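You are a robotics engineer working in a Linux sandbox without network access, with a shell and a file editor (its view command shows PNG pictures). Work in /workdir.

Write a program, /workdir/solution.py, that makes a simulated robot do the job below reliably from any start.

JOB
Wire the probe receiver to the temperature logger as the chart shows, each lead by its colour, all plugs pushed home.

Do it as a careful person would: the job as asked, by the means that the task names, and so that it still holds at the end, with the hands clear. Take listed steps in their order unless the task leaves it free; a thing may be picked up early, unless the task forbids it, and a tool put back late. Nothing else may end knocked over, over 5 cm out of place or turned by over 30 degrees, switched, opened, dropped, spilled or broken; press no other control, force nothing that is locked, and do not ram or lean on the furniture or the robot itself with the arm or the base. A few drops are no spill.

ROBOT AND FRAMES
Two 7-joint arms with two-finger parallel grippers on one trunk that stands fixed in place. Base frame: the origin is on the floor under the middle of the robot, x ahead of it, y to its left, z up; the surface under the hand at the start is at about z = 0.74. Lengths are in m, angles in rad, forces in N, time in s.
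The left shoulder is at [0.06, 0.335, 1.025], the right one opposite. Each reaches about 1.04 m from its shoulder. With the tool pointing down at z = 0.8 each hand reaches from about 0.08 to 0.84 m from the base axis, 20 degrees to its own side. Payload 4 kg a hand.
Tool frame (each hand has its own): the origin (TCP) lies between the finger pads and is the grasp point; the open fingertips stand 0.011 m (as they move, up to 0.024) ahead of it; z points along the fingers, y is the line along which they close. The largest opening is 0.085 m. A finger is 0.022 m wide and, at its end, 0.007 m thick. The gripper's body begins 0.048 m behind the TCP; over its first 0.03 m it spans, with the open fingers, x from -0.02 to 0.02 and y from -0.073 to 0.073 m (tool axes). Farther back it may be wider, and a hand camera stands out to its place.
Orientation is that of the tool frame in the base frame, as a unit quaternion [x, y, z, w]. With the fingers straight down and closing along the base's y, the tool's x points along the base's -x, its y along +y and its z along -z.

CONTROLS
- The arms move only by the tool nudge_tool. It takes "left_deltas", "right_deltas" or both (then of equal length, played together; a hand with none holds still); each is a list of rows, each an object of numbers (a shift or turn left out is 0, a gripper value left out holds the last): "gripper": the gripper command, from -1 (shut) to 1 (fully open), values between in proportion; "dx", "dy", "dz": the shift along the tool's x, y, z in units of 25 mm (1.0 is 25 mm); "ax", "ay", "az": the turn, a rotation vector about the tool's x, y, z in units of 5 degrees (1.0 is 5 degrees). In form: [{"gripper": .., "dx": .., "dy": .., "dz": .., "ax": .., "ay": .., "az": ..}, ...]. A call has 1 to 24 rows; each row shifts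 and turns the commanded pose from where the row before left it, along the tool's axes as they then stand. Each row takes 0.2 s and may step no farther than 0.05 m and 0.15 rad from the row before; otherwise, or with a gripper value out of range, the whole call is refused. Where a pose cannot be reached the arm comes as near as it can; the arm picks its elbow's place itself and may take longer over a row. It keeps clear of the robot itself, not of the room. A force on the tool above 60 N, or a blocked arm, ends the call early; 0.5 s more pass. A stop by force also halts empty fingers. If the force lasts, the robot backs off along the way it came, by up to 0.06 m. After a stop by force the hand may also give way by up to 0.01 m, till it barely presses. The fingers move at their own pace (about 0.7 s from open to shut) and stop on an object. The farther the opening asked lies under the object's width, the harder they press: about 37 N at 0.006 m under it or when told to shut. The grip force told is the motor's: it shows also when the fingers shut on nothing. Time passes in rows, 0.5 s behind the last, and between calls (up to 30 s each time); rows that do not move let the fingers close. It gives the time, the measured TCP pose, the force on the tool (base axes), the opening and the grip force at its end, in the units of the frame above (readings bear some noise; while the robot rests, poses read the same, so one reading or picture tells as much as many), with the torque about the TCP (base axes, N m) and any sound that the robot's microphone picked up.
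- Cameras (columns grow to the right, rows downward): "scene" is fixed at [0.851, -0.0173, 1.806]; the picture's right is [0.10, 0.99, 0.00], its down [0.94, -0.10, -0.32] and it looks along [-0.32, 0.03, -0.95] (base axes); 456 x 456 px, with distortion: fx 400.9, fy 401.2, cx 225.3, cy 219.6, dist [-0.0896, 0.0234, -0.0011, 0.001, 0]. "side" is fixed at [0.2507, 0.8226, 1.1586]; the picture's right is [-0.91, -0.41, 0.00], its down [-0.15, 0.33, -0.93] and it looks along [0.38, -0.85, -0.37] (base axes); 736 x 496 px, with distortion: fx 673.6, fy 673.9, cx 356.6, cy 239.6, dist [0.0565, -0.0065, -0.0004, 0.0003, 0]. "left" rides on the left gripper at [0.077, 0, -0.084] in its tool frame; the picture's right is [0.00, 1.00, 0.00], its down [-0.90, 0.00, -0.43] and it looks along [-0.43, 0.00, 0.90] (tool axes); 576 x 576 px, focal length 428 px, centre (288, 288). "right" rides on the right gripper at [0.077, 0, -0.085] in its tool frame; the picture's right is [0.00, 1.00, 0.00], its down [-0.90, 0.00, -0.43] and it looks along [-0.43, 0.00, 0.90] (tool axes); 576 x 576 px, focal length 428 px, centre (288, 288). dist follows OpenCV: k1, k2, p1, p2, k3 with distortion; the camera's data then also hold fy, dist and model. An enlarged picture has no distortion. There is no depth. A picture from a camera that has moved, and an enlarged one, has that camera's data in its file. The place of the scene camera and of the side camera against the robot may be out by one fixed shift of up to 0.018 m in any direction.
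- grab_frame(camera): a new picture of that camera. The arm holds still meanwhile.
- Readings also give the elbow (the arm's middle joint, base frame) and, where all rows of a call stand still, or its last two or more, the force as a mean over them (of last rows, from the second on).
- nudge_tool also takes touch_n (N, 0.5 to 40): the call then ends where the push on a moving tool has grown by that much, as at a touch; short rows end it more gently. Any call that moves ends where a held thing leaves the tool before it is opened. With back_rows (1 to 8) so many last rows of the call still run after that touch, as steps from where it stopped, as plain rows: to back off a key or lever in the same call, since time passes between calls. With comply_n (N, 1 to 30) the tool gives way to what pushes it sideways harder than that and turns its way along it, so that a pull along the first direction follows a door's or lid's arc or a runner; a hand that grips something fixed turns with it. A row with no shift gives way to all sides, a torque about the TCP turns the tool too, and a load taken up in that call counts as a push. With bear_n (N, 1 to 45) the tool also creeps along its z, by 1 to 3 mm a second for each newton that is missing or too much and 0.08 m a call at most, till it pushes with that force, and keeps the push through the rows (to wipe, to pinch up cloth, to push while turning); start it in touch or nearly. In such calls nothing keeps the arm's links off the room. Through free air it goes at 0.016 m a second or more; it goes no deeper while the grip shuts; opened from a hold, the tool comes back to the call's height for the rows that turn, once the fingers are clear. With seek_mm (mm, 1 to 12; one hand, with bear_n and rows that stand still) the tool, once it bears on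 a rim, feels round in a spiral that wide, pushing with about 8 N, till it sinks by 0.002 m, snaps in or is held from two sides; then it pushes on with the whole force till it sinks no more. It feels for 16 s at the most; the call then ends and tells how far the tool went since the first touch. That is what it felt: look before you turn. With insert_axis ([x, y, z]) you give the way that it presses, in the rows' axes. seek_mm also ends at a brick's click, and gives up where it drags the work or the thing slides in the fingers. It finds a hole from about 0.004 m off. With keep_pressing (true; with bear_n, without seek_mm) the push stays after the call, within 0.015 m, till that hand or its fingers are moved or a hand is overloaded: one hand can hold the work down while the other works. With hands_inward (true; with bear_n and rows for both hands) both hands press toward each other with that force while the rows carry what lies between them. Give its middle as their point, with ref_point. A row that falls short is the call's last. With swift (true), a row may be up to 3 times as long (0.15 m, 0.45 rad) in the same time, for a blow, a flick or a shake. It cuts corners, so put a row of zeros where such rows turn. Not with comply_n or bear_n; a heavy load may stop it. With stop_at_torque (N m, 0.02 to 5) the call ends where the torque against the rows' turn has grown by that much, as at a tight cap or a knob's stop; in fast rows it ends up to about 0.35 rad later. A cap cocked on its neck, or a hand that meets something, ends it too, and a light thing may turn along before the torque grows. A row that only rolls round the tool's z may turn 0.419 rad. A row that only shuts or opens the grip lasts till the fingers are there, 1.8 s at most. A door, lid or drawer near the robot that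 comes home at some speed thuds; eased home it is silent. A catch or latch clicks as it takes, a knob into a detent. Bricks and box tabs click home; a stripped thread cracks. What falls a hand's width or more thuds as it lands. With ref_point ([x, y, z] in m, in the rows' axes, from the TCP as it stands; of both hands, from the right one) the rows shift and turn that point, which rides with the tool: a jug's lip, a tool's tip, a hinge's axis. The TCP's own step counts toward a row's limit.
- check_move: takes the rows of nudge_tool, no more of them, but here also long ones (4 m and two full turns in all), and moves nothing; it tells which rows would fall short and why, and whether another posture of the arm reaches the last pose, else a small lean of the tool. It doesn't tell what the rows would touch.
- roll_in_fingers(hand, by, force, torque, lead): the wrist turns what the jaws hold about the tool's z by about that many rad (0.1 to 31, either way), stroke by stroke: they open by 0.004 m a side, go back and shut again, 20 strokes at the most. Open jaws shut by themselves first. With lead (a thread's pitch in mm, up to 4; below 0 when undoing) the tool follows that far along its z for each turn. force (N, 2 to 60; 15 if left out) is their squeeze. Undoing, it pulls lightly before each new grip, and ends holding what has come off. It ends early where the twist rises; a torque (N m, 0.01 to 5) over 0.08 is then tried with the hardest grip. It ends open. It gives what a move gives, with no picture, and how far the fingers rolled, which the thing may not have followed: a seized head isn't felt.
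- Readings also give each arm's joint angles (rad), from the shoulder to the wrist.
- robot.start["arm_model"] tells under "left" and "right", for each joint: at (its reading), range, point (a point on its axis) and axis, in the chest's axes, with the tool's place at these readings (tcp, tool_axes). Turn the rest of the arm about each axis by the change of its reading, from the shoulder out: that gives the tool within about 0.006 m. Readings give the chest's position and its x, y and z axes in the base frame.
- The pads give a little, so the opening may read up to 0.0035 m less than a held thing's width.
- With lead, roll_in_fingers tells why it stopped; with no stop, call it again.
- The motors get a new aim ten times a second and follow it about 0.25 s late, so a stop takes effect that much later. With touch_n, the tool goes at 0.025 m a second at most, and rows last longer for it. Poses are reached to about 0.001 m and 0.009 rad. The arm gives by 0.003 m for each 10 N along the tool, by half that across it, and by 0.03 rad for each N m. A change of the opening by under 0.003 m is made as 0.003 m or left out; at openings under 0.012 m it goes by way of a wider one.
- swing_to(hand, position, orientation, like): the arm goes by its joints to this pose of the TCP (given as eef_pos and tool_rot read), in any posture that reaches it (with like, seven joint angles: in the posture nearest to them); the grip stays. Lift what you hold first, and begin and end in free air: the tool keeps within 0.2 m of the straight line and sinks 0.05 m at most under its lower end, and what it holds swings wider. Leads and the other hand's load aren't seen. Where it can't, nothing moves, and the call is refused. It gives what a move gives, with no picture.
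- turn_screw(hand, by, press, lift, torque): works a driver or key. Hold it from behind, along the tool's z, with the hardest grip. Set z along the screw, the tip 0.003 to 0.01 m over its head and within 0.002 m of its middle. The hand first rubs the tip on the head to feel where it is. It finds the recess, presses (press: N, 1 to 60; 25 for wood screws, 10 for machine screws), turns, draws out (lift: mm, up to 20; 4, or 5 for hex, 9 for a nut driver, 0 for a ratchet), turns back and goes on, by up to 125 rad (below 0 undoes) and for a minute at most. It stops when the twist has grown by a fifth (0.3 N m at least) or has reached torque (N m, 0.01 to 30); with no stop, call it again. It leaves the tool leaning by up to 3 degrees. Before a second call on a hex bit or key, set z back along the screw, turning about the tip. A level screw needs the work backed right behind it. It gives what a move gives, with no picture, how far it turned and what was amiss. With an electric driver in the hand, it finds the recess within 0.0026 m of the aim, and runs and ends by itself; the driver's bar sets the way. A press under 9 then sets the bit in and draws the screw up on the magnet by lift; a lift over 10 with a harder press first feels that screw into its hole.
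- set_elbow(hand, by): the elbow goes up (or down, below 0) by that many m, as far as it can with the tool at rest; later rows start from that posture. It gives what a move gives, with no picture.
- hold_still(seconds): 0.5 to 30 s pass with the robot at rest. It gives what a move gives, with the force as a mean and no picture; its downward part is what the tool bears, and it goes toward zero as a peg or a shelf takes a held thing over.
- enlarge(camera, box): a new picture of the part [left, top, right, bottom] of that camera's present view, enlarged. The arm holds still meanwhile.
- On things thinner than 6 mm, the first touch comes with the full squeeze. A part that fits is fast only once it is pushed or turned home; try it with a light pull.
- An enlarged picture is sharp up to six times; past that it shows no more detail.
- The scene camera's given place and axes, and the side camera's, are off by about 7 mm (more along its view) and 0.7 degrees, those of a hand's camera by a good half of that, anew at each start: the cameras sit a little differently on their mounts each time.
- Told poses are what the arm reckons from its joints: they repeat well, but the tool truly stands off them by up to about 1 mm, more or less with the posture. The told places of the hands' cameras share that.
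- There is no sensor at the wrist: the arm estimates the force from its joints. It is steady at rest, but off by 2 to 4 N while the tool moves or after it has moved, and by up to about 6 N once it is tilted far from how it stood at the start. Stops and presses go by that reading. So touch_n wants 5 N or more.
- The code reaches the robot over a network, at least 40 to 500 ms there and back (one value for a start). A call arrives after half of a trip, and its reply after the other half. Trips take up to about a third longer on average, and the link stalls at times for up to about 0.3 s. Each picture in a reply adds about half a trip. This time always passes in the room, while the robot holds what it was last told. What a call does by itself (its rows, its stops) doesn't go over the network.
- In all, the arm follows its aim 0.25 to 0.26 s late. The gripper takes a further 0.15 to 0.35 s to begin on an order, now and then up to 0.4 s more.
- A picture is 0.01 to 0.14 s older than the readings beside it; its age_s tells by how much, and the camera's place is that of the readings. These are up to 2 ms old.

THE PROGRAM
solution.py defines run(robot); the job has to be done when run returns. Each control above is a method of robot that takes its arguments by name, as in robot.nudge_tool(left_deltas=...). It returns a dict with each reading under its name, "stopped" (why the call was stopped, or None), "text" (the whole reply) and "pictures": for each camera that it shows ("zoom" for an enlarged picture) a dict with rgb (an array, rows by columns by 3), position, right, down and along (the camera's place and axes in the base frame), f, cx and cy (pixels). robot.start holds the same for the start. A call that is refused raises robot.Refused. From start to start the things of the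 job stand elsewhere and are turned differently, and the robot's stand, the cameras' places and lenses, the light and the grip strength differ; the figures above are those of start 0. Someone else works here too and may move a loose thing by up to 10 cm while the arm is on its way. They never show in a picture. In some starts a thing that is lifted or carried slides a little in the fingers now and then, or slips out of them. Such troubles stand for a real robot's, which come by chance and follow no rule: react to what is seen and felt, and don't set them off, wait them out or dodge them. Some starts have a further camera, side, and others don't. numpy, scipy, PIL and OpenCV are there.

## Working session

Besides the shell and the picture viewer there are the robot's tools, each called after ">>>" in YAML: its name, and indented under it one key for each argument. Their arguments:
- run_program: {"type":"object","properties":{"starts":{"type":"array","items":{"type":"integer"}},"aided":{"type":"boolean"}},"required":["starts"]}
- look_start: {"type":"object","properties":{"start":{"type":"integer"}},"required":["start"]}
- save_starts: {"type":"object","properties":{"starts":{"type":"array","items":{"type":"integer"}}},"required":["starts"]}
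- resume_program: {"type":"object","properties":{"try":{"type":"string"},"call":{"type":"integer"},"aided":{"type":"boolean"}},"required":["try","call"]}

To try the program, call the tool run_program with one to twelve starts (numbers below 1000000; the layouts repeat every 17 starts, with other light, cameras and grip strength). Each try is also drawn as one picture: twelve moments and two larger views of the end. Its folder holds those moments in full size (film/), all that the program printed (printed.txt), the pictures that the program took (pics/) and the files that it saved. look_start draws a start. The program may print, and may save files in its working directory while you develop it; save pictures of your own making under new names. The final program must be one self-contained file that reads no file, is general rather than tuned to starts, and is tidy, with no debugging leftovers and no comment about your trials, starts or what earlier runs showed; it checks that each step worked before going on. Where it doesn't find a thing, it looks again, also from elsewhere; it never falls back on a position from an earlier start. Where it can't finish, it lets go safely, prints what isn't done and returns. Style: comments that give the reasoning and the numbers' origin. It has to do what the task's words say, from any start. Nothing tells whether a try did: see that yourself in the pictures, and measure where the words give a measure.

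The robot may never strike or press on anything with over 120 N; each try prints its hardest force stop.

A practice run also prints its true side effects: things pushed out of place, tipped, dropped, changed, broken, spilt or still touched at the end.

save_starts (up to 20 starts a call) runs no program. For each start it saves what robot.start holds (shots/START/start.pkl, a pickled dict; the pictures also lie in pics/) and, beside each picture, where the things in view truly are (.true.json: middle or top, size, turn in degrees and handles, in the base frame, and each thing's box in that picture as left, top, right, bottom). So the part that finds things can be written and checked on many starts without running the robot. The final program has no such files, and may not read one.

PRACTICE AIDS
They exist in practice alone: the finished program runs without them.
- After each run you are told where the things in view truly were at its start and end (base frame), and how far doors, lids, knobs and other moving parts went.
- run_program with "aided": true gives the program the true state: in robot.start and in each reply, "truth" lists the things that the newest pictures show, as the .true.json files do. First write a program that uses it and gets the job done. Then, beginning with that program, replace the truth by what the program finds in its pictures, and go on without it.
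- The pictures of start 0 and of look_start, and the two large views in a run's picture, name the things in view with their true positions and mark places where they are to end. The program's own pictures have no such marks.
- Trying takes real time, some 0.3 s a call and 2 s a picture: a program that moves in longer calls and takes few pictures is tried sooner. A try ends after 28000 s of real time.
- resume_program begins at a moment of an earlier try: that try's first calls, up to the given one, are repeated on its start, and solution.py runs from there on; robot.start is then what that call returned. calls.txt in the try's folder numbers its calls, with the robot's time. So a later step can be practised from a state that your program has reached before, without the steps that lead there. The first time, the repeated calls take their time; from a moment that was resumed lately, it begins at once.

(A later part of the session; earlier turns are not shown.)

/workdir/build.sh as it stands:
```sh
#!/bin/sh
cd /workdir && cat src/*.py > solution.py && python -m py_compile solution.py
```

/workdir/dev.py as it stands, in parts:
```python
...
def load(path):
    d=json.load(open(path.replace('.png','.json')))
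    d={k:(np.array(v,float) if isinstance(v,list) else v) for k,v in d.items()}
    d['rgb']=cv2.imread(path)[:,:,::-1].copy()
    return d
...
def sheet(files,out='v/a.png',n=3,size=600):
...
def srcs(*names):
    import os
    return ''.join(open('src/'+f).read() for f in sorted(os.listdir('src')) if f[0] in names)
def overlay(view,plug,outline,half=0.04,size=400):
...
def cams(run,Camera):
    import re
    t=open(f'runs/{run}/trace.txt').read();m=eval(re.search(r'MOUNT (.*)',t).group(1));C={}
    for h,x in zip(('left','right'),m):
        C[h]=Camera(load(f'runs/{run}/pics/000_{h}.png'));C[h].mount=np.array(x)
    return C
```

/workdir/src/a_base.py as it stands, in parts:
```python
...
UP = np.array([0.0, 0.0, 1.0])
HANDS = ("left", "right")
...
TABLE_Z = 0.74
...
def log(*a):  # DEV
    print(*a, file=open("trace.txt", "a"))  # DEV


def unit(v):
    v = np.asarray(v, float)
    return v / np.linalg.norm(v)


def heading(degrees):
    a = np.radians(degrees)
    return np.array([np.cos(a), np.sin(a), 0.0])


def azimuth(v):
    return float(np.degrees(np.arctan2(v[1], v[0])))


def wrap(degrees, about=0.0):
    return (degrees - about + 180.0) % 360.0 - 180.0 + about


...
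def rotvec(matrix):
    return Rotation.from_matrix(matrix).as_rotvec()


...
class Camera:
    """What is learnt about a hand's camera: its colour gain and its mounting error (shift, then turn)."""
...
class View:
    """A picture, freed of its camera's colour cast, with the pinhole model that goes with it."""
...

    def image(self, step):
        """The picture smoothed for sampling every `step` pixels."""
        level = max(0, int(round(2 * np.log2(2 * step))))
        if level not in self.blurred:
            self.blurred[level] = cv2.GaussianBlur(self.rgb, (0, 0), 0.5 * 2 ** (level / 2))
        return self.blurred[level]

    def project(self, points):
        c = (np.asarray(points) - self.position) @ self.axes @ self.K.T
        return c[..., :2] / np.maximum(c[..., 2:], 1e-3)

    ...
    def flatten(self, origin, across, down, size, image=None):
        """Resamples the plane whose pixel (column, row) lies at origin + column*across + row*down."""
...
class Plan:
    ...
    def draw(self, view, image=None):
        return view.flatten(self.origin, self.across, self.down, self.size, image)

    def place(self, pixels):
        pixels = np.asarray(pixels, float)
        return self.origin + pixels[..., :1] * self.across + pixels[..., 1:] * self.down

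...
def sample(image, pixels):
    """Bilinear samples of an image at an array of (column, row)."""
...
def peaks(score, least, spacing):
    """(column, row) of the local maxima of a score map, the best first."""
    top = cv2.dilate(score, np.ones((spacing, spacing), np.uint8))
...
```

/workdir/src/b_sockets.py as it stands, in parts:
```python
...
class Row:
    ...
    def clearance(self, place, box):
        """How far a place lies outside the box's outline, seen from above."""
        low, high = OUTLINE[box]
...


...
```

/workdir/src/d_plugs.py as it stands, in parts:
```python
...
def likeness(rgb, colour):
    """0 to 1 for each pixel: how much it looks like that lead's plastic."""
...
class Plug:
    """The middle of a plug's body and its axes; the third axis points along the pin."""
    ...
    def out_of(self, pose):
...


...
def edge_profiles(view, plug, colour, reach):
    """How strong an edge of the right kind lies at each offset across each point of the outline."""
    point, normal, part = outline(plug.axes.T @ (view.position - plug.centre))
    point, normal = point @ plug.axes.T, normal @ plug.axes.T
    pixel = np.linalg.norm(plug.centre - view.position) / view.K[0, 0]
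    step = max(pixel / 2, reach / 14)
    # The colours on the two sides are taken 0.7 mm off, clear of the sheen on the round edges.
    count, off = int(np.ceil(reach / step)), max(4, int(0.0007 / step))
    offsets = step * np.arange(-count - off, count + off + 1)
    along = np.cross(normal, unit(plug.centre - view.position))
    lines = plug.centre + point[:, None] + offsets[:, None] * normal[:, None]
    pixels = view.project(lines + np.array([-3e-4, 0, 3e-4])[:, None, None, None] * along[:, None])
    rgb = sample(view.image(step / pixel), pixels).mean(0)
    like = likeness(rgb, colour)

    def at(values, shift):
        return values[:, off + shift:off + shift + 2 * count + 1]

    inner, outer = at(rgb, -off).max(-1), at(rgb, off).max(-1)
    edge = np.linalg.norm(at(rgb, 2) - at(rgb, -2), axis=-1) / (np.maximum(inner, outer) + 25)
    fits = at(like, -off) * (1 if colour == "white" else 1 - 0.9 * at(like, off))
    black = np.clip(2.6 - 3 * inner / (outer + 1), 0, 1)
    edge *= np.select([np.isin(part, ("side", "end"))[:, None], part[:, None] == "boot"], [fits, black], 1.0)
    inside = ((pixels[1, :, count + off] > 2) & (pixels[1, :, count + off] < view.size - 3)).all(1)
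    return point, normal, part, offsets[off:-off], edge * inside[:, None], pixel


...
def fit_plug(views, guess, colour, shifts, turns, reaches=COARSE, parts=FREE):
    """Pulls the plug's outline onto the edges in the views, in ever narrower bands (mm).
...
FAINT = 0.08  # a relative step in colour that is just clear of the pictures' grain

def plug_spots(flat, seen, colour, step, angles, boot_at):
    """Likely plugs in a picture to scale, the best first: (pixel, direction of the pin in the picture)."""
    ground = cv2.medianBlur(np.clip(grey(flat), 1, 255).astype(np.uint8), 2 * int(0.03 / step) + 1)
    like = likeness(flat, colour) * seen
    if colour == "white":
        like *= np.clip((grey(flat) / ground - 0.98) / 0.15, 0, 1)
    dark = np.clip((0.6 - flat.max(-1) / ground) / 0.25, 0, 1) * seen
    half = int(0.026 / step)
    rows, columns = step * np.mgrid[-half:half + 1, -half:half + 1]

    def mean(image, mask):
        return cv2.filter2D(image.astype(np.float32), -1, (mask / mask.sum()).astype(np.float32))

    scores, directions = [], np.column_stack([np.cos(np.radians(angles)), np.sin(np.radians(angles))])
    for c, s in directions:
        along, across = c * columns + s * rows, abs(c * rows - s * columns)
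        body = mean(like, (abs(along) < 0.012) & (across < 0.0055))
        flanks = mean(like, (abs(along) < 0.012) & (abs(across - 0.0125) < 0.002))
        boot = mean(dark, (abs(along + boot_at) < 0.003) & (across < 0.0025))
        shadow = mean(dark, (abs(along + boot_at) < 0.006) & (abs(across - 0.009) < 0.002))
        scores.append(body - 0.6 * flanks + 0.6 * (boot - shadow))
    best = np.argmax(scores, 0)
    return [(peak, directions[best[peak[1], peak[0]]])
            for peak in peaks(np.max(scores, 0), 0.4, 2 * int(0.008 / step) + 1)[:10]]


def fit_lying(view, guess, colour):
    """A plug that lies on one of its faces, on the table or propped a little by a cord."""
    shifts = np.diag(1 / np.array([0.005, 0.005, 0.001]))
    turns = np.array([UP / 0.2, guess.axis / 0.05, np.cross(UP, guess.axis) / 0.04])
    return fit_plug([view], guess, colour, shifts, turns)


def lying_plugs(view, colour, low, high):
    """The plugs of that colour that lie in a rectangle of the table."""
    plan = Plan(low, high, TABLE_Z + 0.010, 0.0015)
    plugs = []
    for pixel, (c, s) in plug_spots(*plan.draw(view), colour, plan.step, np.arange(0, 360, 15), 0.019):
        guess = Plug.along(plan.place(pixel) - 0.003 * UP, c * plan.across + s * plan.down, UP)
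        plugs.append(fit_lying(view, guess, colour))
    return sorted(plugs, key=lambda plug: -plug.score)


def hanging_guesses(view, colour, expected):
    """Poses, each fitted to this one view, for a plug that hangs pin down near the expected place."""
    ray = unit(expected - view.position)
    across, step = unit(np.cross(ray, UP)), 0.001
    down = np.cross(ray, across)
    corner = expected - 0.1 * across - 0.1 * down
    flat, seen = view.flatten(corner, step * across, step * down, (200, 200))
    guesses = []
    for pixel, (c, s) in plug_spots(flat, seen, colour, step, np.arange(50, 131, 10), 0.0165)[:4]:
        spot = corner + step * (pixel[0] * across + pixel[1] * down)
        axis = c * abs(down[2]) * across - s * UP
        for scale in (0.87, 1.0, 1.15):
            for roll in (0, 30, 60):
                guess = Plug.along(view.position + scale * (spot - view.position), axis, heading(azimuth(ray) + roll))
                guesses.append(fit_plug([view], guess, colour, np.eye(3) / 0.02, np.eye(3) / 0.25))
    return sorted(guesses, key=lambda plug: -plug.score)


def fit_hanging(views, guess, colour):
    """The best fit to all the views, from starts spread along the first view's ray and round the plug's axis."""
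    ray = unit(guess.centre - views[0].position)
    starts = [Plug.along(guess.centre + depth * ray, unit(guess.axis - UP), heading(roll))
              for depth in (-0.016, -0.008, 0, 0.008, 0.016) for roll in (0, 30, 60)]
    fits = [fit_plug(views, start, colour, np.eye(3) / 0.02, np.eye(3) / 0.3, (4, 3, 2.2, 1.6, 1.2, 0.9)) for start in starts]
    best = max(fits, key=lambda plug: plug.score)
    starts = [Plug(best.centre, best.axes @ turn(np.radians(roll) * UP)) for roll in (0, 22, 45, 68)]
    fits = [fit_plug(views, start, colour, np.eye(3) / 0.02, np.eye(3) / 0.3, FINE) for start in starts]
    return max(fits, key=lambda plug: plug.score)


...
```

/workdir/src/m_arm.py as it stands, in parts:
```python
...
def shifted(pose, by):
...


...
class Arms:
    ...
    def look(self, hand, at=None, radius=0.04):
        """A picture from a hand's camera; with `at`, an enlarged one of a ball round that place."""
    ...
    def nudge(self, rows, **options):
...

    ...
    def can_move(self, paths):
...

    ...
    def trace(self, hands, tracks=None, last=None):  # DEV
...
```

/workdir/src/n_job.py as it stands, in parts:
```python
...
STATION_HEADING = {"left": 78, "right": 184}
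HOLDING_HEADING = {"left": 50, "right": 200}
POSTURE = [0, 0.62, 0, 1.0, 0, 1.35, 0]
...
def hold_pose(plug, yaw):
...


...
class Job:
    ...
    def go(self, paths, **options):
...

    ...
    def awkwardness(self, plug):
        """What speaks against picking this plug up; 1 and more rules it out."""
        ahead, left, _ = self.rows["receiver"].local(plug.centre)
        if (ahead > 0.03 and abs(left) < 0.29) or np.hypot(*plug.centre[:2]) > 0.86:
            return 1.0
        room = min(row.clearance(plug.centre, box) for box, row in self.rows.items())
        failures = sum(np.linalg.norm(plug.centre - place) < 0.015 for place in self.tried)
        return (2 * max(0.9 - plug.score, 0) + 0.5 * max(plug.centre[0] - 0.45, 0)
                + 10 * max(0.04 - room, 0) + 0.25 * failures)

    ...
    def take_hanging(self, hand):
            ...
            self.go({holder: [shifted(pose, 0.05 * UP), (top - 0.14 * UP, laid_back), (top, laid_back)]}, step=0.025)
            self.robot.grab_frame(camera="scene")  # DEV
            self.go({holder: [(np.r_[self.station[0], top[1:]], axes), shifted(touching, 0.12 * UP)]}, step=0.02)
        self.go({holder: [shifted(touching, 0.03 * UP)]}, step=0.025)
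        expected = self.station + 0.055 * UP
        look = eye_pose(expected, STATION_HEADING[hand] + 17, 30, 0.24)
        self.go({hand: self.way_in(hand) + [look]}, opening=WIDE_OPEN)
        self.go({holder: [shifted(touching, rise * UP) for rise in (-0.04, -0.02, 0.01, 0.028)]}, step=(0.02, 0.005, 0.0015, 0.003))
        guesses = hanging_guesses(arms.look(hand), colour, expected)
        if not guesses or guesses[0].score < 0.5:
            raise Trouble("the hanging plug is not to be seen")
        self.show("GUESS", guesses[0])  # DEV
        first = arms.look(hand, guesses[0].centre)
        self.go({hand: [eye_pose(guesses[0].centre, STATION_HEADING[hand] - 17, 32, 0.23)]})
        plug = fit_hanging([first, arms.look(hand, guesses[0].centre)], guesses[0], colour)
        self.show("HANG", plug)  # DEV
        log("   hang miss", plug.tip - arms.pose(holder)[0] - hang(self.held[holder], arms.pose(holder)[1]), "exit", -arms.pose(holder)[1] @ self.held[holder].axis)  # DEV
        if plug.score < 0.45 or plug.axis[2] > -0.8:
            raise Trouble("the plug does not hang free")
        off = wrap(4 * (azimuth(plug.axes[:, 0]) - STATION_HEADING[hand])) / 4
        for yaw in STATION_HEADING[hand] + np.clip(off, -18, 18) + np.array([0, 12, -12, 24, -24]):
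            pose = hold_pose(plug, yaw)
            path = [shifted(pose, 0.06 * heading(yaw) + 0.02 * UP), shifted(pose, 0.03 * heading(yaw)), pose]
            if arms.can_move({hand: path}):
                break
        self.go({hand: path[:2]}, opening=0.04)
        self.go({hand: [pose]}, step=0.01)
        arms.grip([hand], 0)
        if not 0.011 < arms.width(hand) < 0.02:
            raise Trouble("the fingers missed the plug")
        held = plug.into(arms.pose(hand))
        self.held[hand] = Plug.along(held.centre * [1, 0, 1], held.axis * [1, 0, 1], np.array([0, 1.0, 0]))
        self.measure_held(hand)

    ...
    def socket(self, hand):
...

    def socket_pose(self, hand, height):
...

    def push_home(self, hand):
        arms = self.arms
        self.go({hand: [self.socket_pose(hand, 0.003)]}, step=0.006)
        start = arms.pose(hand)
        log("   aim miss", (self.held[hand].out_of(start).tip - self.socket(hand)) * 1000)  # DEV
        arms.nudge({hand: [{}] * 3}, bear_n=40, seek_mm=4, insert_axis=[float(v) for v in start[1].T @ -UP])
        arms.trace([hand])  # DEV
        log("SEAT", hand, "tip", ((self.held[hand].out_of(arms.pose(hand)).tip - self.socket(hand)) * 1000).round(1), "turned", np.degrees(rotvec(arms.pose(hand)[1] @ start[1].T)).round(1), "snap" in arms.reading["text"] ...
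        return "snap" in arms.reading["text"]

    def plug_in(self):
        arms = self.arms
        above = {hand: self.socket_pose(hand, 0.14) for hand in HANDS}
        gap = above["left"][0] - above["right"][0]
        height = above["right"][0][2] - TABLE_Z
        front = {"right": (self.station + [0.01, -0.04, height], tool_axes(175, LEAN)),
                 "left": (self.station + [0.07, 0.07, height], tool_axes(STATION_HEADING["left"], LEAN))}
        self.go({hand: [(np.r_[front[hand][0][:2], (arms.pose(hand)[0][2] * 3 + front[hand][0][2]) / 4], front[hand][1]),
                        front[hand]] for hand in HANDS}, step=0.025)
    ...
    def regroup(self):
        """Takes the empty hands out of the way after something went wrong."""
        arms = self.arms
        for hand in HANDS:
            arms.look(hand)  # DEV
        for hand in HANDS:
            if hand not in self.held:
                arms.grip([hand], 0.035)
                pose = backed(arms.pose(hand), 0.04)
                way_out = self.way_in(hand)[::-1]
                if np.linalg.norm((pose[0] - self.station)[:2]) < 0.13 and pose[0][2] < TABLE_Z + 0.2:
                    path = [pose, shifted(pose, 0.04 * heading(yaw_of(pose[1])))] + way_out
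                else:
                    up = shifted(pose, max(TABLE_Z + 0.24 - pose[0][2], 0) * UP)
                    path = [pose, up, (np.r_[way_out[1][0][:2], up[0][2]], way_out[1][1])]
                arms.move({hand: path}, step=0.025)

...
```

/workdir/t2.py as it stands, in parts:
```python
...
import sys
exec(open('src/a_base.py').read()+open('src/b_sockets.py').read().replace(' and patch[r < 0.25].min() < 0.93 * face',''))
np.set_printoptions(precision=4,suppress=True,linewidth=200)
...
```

View /workdir/v/a.png

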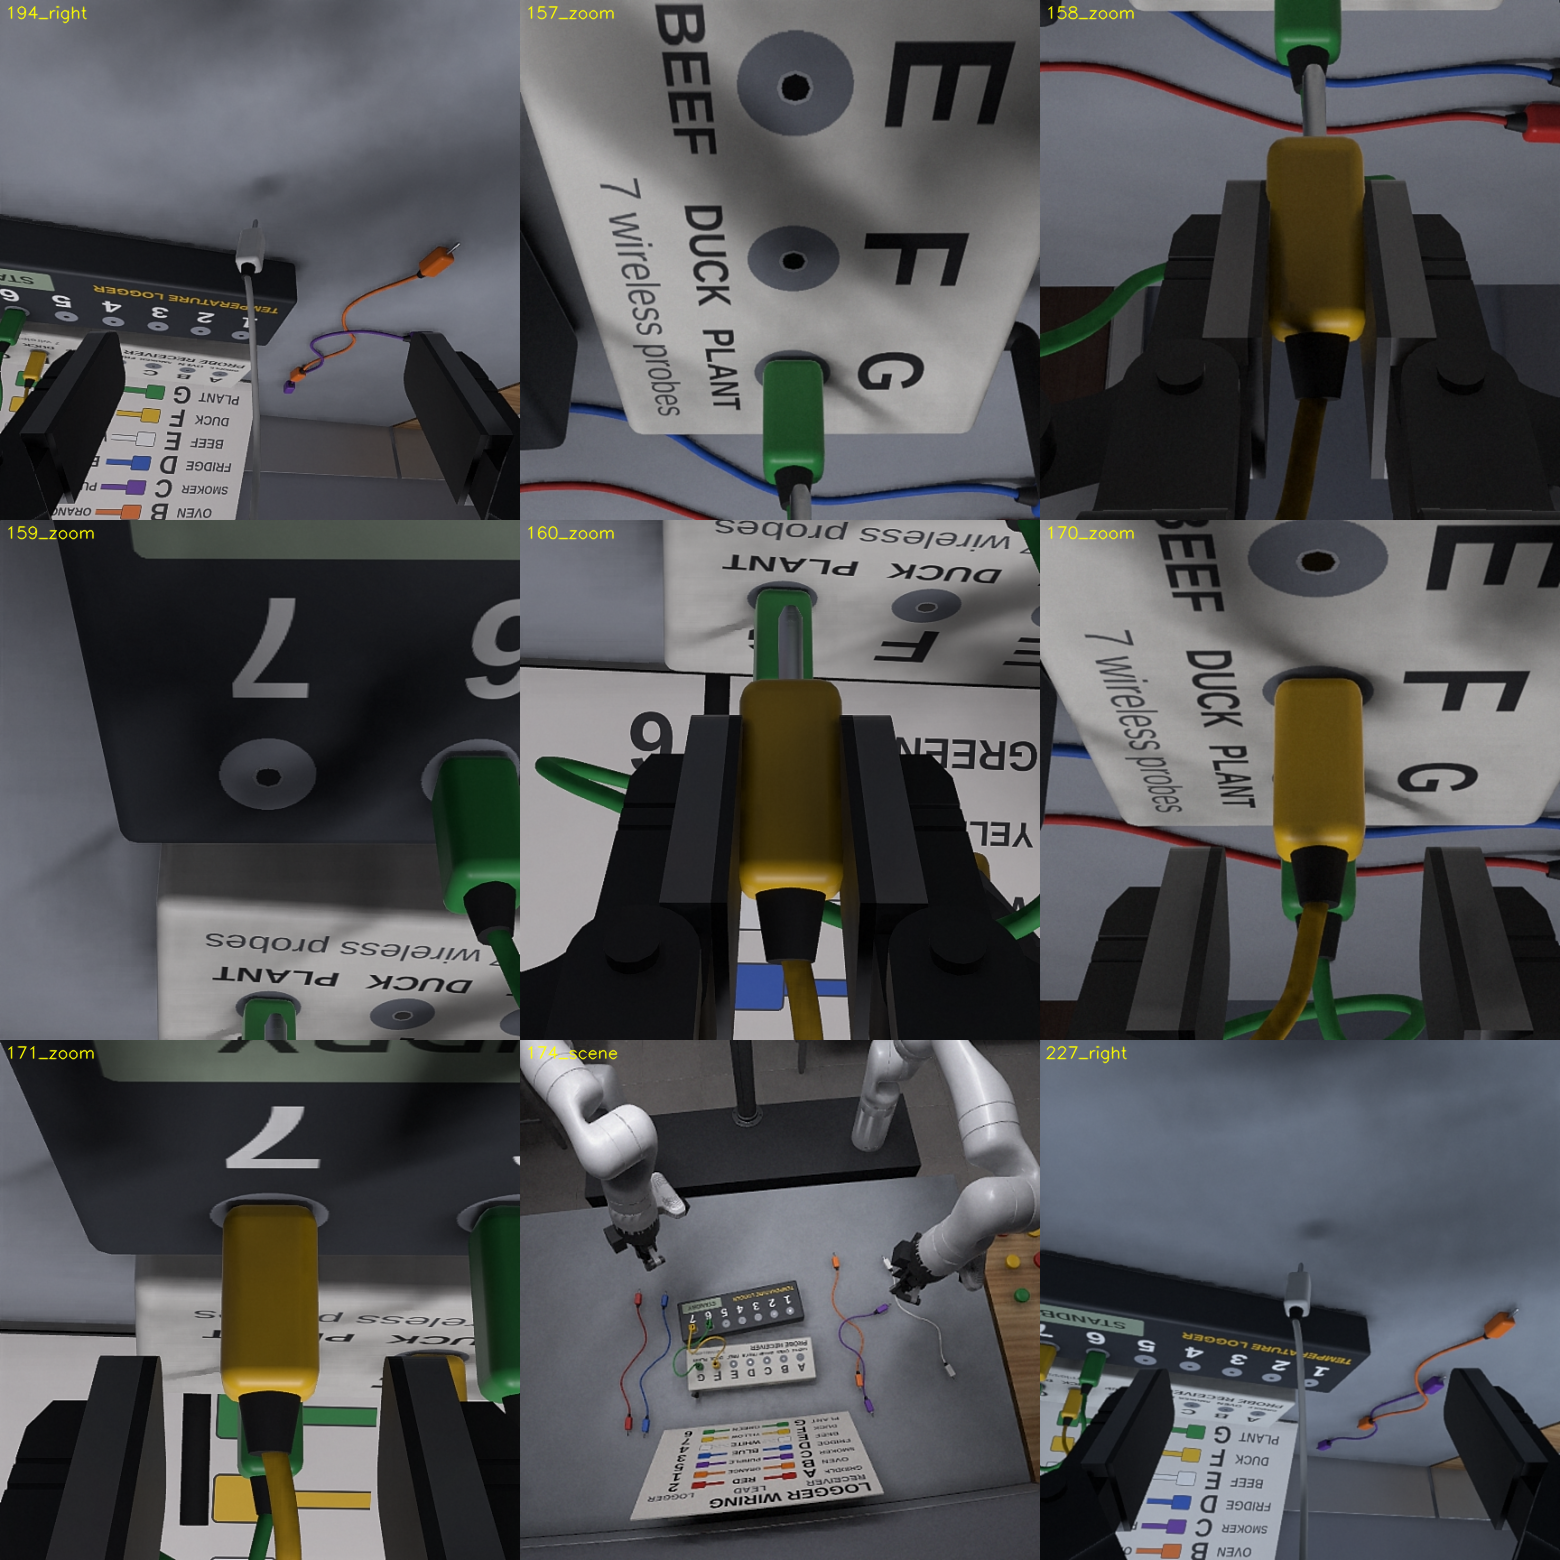

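```bash
cd /workdir && python - <<'EOF'
p='src/d_plugs.py'
s=open(p).read()
old=s[s.index("def plug_spots("):s.index("def fit_lying(")]
new='''def plug_spots(flat, seen, colour, step, angles, boot_at):
    """Likely plugs in a picture to scale, the best first: (pixel, direction of the pin in the picture).

    A plug is a smooth patch of its colour between two long edges, with the black boot at one end. The edges
    matter most for the white one, which in the shade is as grey as the table.
    """
    like, value = likeness(flat, colour) * seen, flat.max(-1)
    near = np.ones((3, 3), np.uint8)
    dx, dy = (cv2.Sobel(flat, -1, *order) / (4 * (cv2.dilate(value, near) + 25))[..., None] for order in ((1, 0), (0, 1)))
    half = int(0.026 / step)
    rows, columns = step * np.mgrid[-half:half + 1, -half:half + 1]

    def mean(image, mask):
        return cv2.filter2D(image.astype(np.float32), -1, (mask / mask.sum()).astype(np.float32))

    scores, directions = [], np.column_stack([np.cos(np.radians(angles)), np.sin(np.radians(angles))])
    for c, s in directions:
        along, across = c * columns + s * rows, c * rows - s * columns
        body, boot = abs(along) < 0.6 * boot_at, (abs(along + boot_at) < 0.003) & (abs(across) < 0.0025)
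        edge = np.square(np.float32(c) * dy - np.float32(s) * dx).sum(-1)
        edge = edge / (edge + FAINT ** 2)
        sides = [mean(cv2.dilate(edge, near), body & (abs(across - offset) < 0.001)) for offset in (-0.0078, 0.0078)]
        core = body & (abs(across) < 0.0045)
        dark = np.clip(1.6 - 2 * mean(value, boot) / (mean(value, core) + 1), 0, 1)
        flanks = mean(like, body & (abs(abs(across) - 0.0125) < 0.002)) * (colour != "white")
        scores.append(mean(like * (1 - 0.5 * edge), core) * (0.5 * sum(sides) + np.minimum(*sides) + 1.5 * dark - flanks) / 3.5)
    best = np.argmax(scores, 0)
    return [(peak, directions[best[peak[1], peak[0]]])
            for peak in peaks(np.max(scores, 0).astype(np.float32), 0.25, 2 * int(0.008 / step) + 1)[:10]]


'''
s=s.replace(old,new)
old=s[s.index("def hanging_guesses("):s.index("def fit_hanging(")]
new='''def hanging_guesses(view, colour, expected):
    """Poses, each fitted to this one view, for a plug that hangs pin down within 0.06 m of the expected place."""
    ray = unit(expected - view.position)
    across, step = unit(np.cross(ray, UP)), 0.001
    down = np.cross(ray, across)
    corner = expected - 0.085 * (across + down)
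    flat, seen = view.flatten(corner, step * across, step * down, (171, 171))
    seen[:25] = seen[-25:] = seen[:, :25] = seen[:, -25:] = False
    guesses = []
    for pixel, (c, s) in plug_spots(flat, seen, colour, step, np.arange(50, 131, 10), 0.0165)[:3]:
        spot = corner + step * (pixel[0] * across + pixel[1] * down)
        axis = c * abs(down[2]) * across - s * UP
        for scale in (0.9, 1.0, 1.1):
            for roll in (0, 30, 60):
                guess = Plug.along(view.position + scale * (spot - view.position), axis, heading(azimuth(ray) + roll))
                guesses.append(fit_plug([view], guess, colour, np.eye(3) / 0.015, np.eye(3) / 0.25))
    return sorted((plug for plug in guesses if np.linalg.norm(plug.centre - expected) < 0.06), key=lambda plug: -plug.score)


'''
s=s.replace(old,new)
open(p,'w').write(s)
EOF
cat > t7.py <<'EOF'
from dev import *
import re,os,time,sys
exec(srcs('a','b','d'))
ims=[]
for run in sys.argv[1:]:
    C=cams(run,Camera)
    t=open(f'runs/{run}/trace.txt').read()
    rows=eval(re.search(r'ROWS (.*) MOUNT',t).group(1)); st=np.array([max(0.41,rows[1][0][0]-0.165),0.02,0.795])
    for f in sorted(glob.glob(f'runs/{run}/pics/*.png')):
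        h=f[:-4].split('_')[-1]
        if h not in C or int(os.path.basename(f)[:3])<40: continue
        v=View(load(f),C[h])
        if np.linalg.norm(v.project(st)-288)>15: continue
        t0=time.time()
        res={c:hanging_guesses(v,c,st) for c in ['white','green','yellow']}
        print(f,{c:(g[0].centre.round(3).tolist(),round(g[0].score,2)) for c,g in res.items() if g},round(time.time()-t0,1))
        if res['white']: ims.append(overlay(v,res['white'][0],outline,size=300))
sheet(ims,n=6,size=260)
EOF
python t7.py 016_start0 016_start1 016_start3
```

```text
runs/016_start0/pics/051_left.png {'white': ([0.419, -0.018, 0.832], 0.36), 'green': ([0.407, 0.025, 0.795], 0.98)} 0.4
runs/016_start0/pics/073_right.png {'white': ([0.407, -0.003, 0.784], 0.31), 'green': ([0.431, 0.011, 0.806], 0.93)} 0.4
runs/016_start0/pics/125_right.png {'white': ([0.394, 0.024, 0.791], 0.3), 'yellow': ([0.409, 0.013, 0.795], 0.92)} 0.5
runs/016_start0/pics/145_left.png {'white': ([0.421, -0.014, 0.836], 0.5), 'yellow': ([0.403, 0.026, 0.793], 0.97)} 0.4
runs/016_start0/pics/194_right.png {'white': ([0.406, 0.013, 0.793], 0.83)} 0.4
runs/016_start0/pics/207_right.png {'white': ([0.408, 0.013, 0.792], 0.79)} 0.4
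runs/016_start0/pics/219_right.png {'white': ([0.407, 0.013, 0.793], 0.84)} 0.4
runs/016_start0/pics/231_right.png {'white': ([0.407, 0.014, 0.792], 0.81)} 0.4
runs/016_start1/pics/051_left.png {'white': ([0.395, -0.015, 0.813], 0.31), 'green': ([0.407, 0.025, 0.795], 0.98)} 0.4
runs/016_start1/pics/073_right.png {'white': ([0.438, 0.006, 0.758], 0.33), 'green': ([0.436, 0.014, 0.802], 0.92)} 0.4
runs/016_start1/pics/125_right.png {'white': ([0.415, 0.032, 0.773], 0.33), 'yellow': ([0.405, 0.012, 0.798], 0.91)} 0.5
runs/016_start1/pics/145_left.png {'white': ([0.399, -0.022, 0.807], 0.48), 'yellow': ([0.403, 0.028, 0.794], 0.96)} 0.4
runs/016_start1/pics/194_right.png {'white': ([0.405, 0.009, 0.794], 0.86)} 0.4
runs/016_start1/pics/207_right.png {'white': ([0.404, 0.009, 0.795], 0.88)} 0.4
runs/016_start1/pics/227_right.png {'white': ([0.406, 0.013, 0.793], 0.86)} 0.4
runs/016_start3/pics/051_left.png {'white': ([0.453, -0.004, 0.81], 0.45), 'green': ([0.444, 0.022, 0.794], 0.99)} 0.4
runs/016_start3/pics/073_right.png {'white': ([0.465, 0.01, 0.776], 0.63), 'green': ([0.478, 0.012, 0.802], 0.98)} 0.5
runs/016_start3/pics/126_right.png {'white': ([0.47, 0.034, 0.775], 0.7), 'yellow': ([0.444, 0.009, 0.795], 0.94)} 0.5
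runs/016_start3/pics/144_left.png {'white': ([0.451, 0.013, 0.816], 0.43), 'yellow': ([0.438, 0.034, 0.798], 0.95)} 0.5
runs/016_start3/pics/193_right.png {'white': ([0.444, -0.005, 0.79], 0.69)} 0.4
runs/016_start3/pics/205_right.png {'white': ([0.449, 0.015, 0.792], 0.93)} 0.4
```

View /workdir/v/a.png

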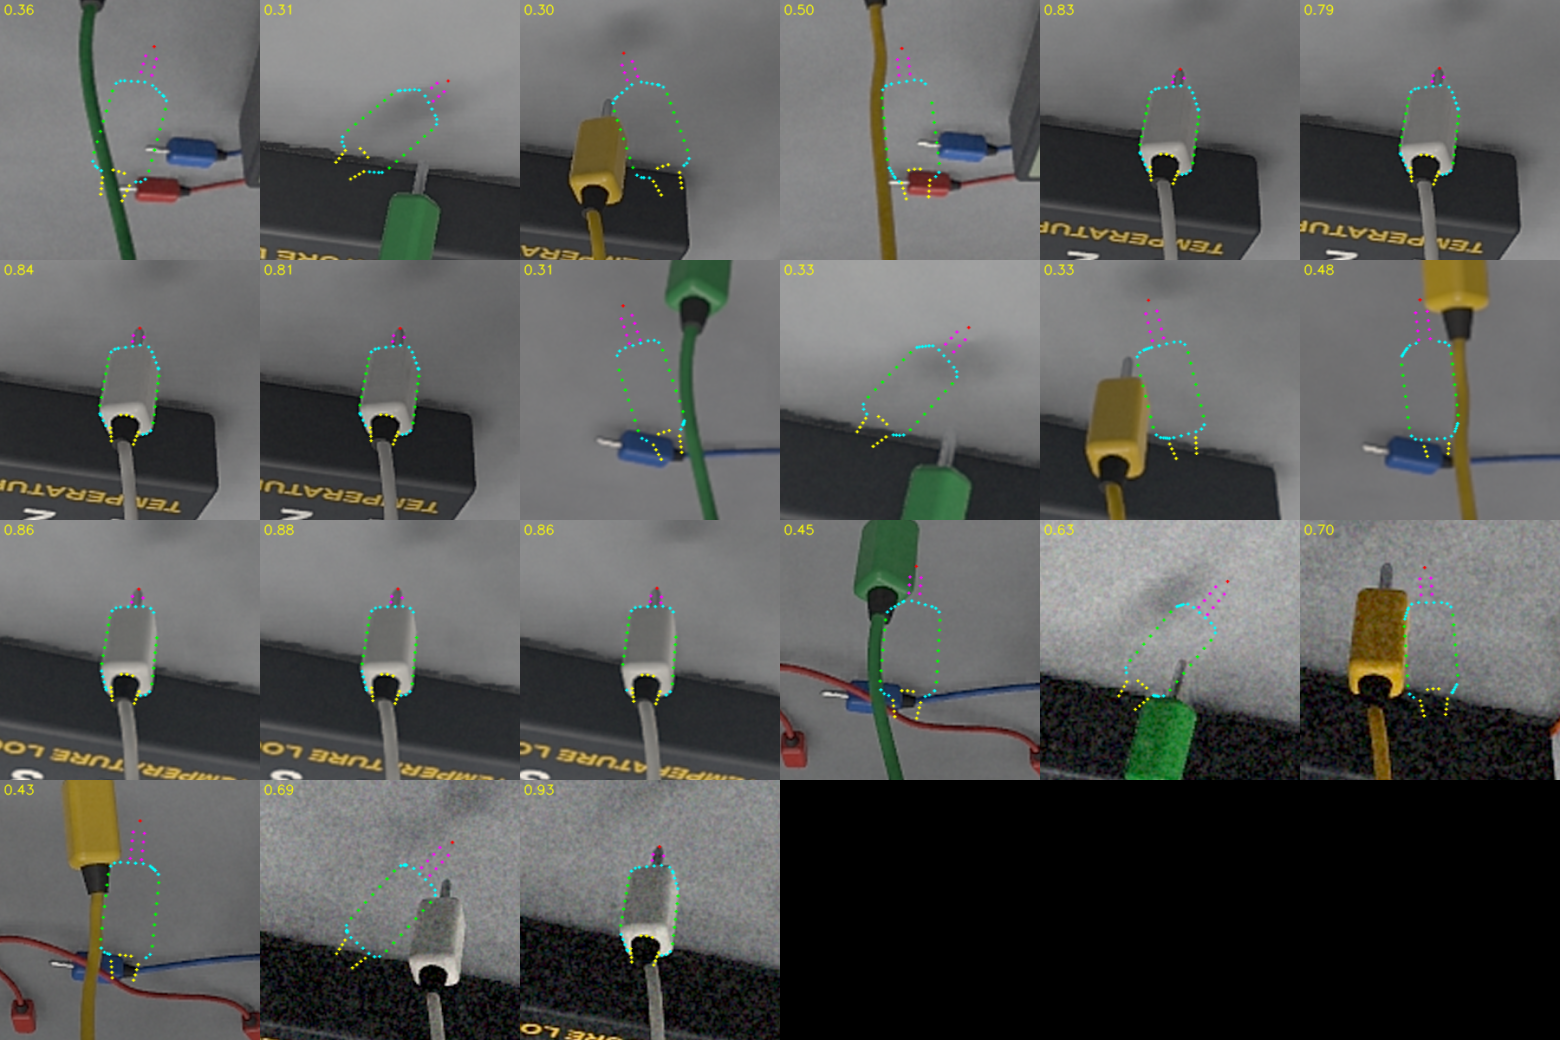

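```bash
cd /workdir && python - <<'EOF'
p='src/a_base.py'
s=open(p).read()
old=s[s.index("    def image(self, step):"):s.index("    def project(")]
new='''    def smoothed(self, step):
        """The picture smoothed for sampling every `step` pixels, and the step in colour that its grain still makes."""
        level = max(0, int(round(2 * np.log2(2 * step))))
        if level not in self.blurred:
            image = cv2.GaussianBlur(self.rgb, (0, 0), 0.5 * 2 ** (level / 2))
            coarse = image[::2 + level, ::2 + level]
            # Second differences leave smooth shading out; they are root three times as noisy as first ones.
            rough = np.linalg.norm(np.diff(coarse, 2, axis=1), axis=-1)
            self.blurred[level] = image, np.percentile(rough, 30) / 0.77 / np.sqrt(3)
        return self.blurred[level]

'''
s=s.replace(old,new)
open(p,'w').write(s)

p='src/d_plugs.py'
s=open(p).read()
s=s.replace('''    pixels = view.project(lines + np.array([-3e-4, 0, 3e-4])[:, None, None, None] * along[:, None])
    rgb = sample(view.image(step / pixel), pixels).mean(0)
''','''    along *= np.where(part == "side", 0.0009, 0.0003)[:, None]
    pixels = view.project(lines + np.array([-1, 0, 1])[:, None, None, None] * along[:, None])
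    image, grain = view.smoothed(step / pixel)
    rgb = sample(image, pixels).mean(0)
''')
s=s.replace('''    edge = np.linalg.norm(at(rgb, 2) - at(rgb, -2), axis=-1) / (np.maximum(inner, outer) + 25)
''','''    jump = np.square(at(rgb, 2) - at(rgb, -2)).sum(-1)
    edge = np.sqrt(np.maximum(jump - (1.3 * grain) ** 2, 0)) / (np.maximum(inner, outer) + 25)
''')
s=s.replace('''        edge = edge / (edge + FAINT ** 2)
''','''        edge = edge / (edge + max(FAINT ** 2, 9 * np.median(edge[seen])))
''')
s=s.replace('''plug_spots(*plan.draw(view), colour,''','''plug_spots(*plan.draw(view, view.smoothed(0.7)[0]), colour,''')
s=s.replace('''    flat, seen = view.flatten(corner, step * across, step * down, (171, 171))
''','''    image, _ = view.smoothed(0.6 * step * view.K[0, 0] / np.linalg.norm(expected - view.position))
    flat, seen = view.flatten(corner, step * across, step * down, (171, 171), image)
''')
open(p,'w').write(s)
p='src/n_job.py'
s=open(p).read()
s=s.replace("hanging_guesses(arms.look(hand), colour, expected)","hanging_guesses(arms.look(hand, expected, 0.085), colour, expected)")
open(p,'w').write(s)
EOF
python t7.py 016_start0 016_start3
cat > t8.py <<'EOF'
# lying plugs against the truth on the start pictures and the overview pictures
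from dev import *
import re,os,time,sys
exec(srcs('a','b','d'))
from multiprocessing import Pool
def one(k):
    out=[]
    for h in HANDS:
        p=load(f'shots/{k}/pics/000_{h}.png');v=View(p,Camera(p))
        T=json.load(open(f'shots/{k}/pics/000_{h}.true.json'))
        T=T if isinstance(T,list) else T.get('things',T)
        for c in ['white','purple','orange','blue','red']:
            tr=[t for t in T if t['name']==c+' plug']
            tr=[np.array(t.get('centre',t.get('middle'))) for t in tr]
            vis=[t for t in tr if (v.project(t)>25).all() and v.project(t)[0]<551 and v.project(t)[1]<330]
            if not vis and c!='white': continue
            pl=lying_plugs(v,c,(0.25,-0.6),(0.8,0.6))
            good=[max([q.score for q in pl if np.linalg.norm((q.centre-t)[:2])<0.016],default=0) for t in vis if t[0]>0.27]
            bad=max([q.score for q in pl if all(np.linalg.norm((q.centre-t)[:2])>0.016 for t in tr)],default=0)
            out.append((k,h,c,np.round(good,2).tolist(),round(bad,2)))
    return out
if __name__=='__main__':
    R=sum(Pool(2).map(one,range(0,57)),[])
    for c in ['white','purple','orange','blue','red']:
        g=sorted((s,r[0]) for r in R if r[2]==c for s in r[3]);b=sorted(((r[4],r[0],r[1]) for r in R if r[2]==c),reverse=True)
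        print(c,len(g),'worst true',g[:8],'best false',b[:6])
EOF
time python t8.py
```

```text
runs/016_start0/pics/051_left.png {'white': ([0.42, -0.021, 0.83], 0.36), 'green': ([0.407, 0.025, 0.795], 0.98)} 0.4
runs/016_start0/pics/073_right.png {'white': ([0.431, 0.005, 0.76], 0.32), 'green': ([0.431, 0.011, 0.806], 0.94)} 0.4
runs/016_start0/pics/125_right.png {'white': ([0.423, 0.006, 0.766], 0.29), 'yellow': ([0.409, 0.013, 0.795], 0.92)} 0.5
runs/016_start0/pics/145_left.png {'white': ([0.419, 0.016, 0.844], 0.34), 'yellow': ([0.403, 0.027, 0.793], 0.97)} 0.4
runs/016_start0/pics/194_right.png {'white': ([0.406, 0.012, 0.793], 0.83)} 0.4
runs/016_start0/pics/207_right.png {'white': ([0.407, 0.013, 0.793], 0.8)} 0.4
runs/016_start0/pics/219_right.png {'white': ([0.407, 0.013, 0.793], 0.84)} 0.4
runs/016_start0/pics/231_right.png {'white': ([0.407, 0.014, 0.792], 0.81)} 0.4
runs/016_start3/pics/051_left.png {'white': ([0.424, -0.014, 0.825], 0.5), 'green': ([0.444, 0.022, 0.794], 0.98)} 0.4
runs/016_start3/pics/073_right.png {'white': ([0.478, 0.013, 0.767], 0.54), 'green': ([0.478, 0.012, 0.802], 0.97)} 0.4
runs/016_start3/pics/126_right.png {'white': ([0.482, 0.039, 0.768], 0.48), 'yellow': ([0.444, 0.008, 0.795], 0.91)} 0.5
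runs/016_start3/pics/144_left.png {'white': ([0.43, -0.018, 0.836], 0.51), 'yellow': ([0.438, 0.035, 0.799], 0.95)} 0.4
runs/016_start3/pics/193_right.png {'white': ([0.448, 0.012, 0.795], 0.9)} 0.4
runs/016_start3/pics/205_right.png {'white': ([0.448, 0.015, 0.794], 0.92)} 0.4
white 51 worst true [(0.91, 4), (0.92, 38), (0.92, 51), (0.93, 16), (0.94, 15), (0.94, 26), (0.94, 41), (0.94, 55)] best false [(0.88, 54, 'left'), (0.86, 43, 'right'), (0.85, 15, 'left'), (0.84, 17, 'right'), (0.82, 1, 'left'), (0.8, 53, 'right')]
purple 51 worst true [(0.87, 56), (0.9, 6), (0.9, 21), (0.9, 45), (0.91, 20), (0.91, 43), (0.92, 1), (0.92, 9)] best false [(0.53, 36, 'left'), (0.53, 16, 'left'), (0.49, 19, 'left'), (0.47, 53, 'left'), (0.42, 2, 'left'), (0, 56, 'left')]
orange 56 worst true [(0.91, 54), (0.92, 11), (0.92, 14), (0.93, 6), (0.93, 21), (0.93, 30), (0.93, 43), (0.94, 1)] best false [(0.56, 44, 'left'), (0.54, 22, 'left'), (0.52, 37, 'left'), (0.52, 13, 'left'), (0.52, 3, 'left'), (0.5, 54, 'left')]
blue 55 worst true [(0.93, 7), (0.94, 8), (0.94, 25), (0.94, 27), (0.94, 34), (0.94, 45), (0.94, 48), (0.94, 52)] best false [(0.95, 42, 'right'), (0.43, 35, 'right'), (0.42, 41, 'right'), (0.39, 18, 'right'), (0.36, 48, 'right'), (0.36, 14, 'right')]
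red 36 worst true [(0.8, 33), (0.89, 47), (0.91, 16), (0.92, 7), (0.96, 9), (0.96, 15), (0.96, 17), (0.96, 25)] best false [(0.95, 42, 'right'), (0.47, 39, 'right'), (0.45, 51, 'right'), (0.39, 54, 'right'), (0.36, 41, 'right'), (0.36, 25, 'right')]
real	4m6.202s
user	7m7.299s
sys	0m7.064s
```

```bash
cd /workdir && python - <<'EOF'
p='src/n_job.py'
s=open(p).read()
old=s[s.index("        off = wrap(4 * (azimuth"):s.index("        self.go({hand: path[:2]}")]
new='''        def askew(yaw):
            return abs(wrap(4 * (azimuth(plug.axes[:, 0]) - yaw))) / 4 + 0.4 * abs(yaw - STATION_HEADING[hand])

        for yaw in sorted(GRIP_HEADINGS[hand], key=askew):
            pose = hold_pose(plug, yaw)
            path = [shifted(pose, 0.05 * heading(yaw) + 0.02 * UP), shifted(pose, 0.03 * heading(yaw)), pose]
            if arms.can_move({hand: path}):
                break
        log("   yaw", yaw, "askew", askew(yaw))  # DEV
'''
s=s.replace(old,new)
s=s.replace('HOLDING_HEADING =','GRIP_HEADINGS = {"left": range(56, 105, 6), "right": range(158, 207, 6)}\nHOLDING_HEADING =')
old=s[s.index("    def push_home"):s.index("    def plug_in")]
new='''    def push(self, hand, force):
        arms = self.arms
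        start = arms.pose(hand)
        arms.nudge({hand: [{}] * 3}, bear_n=force, seek_mm=4, insert_axis=[float(v) for v in start[1].T @ -UP])
        arms.trace([hand])  # DEV
        log("SEAT", hand, force, "tip", ((self.held[hand].out_of(arms.pose(hand)).tip - self.socket(hand)) * 1000).round(1), "turned", np.degrees(rotvec(arms.pose(hand)[1] @ start[1].T)).round(1), "snap" in arms.reading["text"], arms.reading["clock"], arms.reading[hand + "_grip_force"])  # DEV
        return "snap" in arms.reading["text"]

    def push_home(self, hand):
        self.go({hand: [self.socket_pose(hand, 0.003)]}, step=0.006)
        return any(self.push(hand, force) for force in (10, 18, 28, 45))

'''
s=s.replace(old,new)
s=s.replace('''                if np.linalg.norm((pose[0] - self.station)[:2]) < 0.13 and pose[0][2] < TABLE_Z + 0.2:
''','''                if np.linalg.norm((pose[0] - self.station)[:2]) < 0.15 and self.held:
''')
s=s.replace('''        room = min(row.clearance(plug.centre, box) for box, row in self.rows.items())
''','''        room = min(row.clearance(plug.centre, box) for box, row in self.rows.items())
        if room < 0.01:
            return 1.0
''')
open(p,'w').write(s)
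EOF
./build.sh
```

```text
(no output)
```

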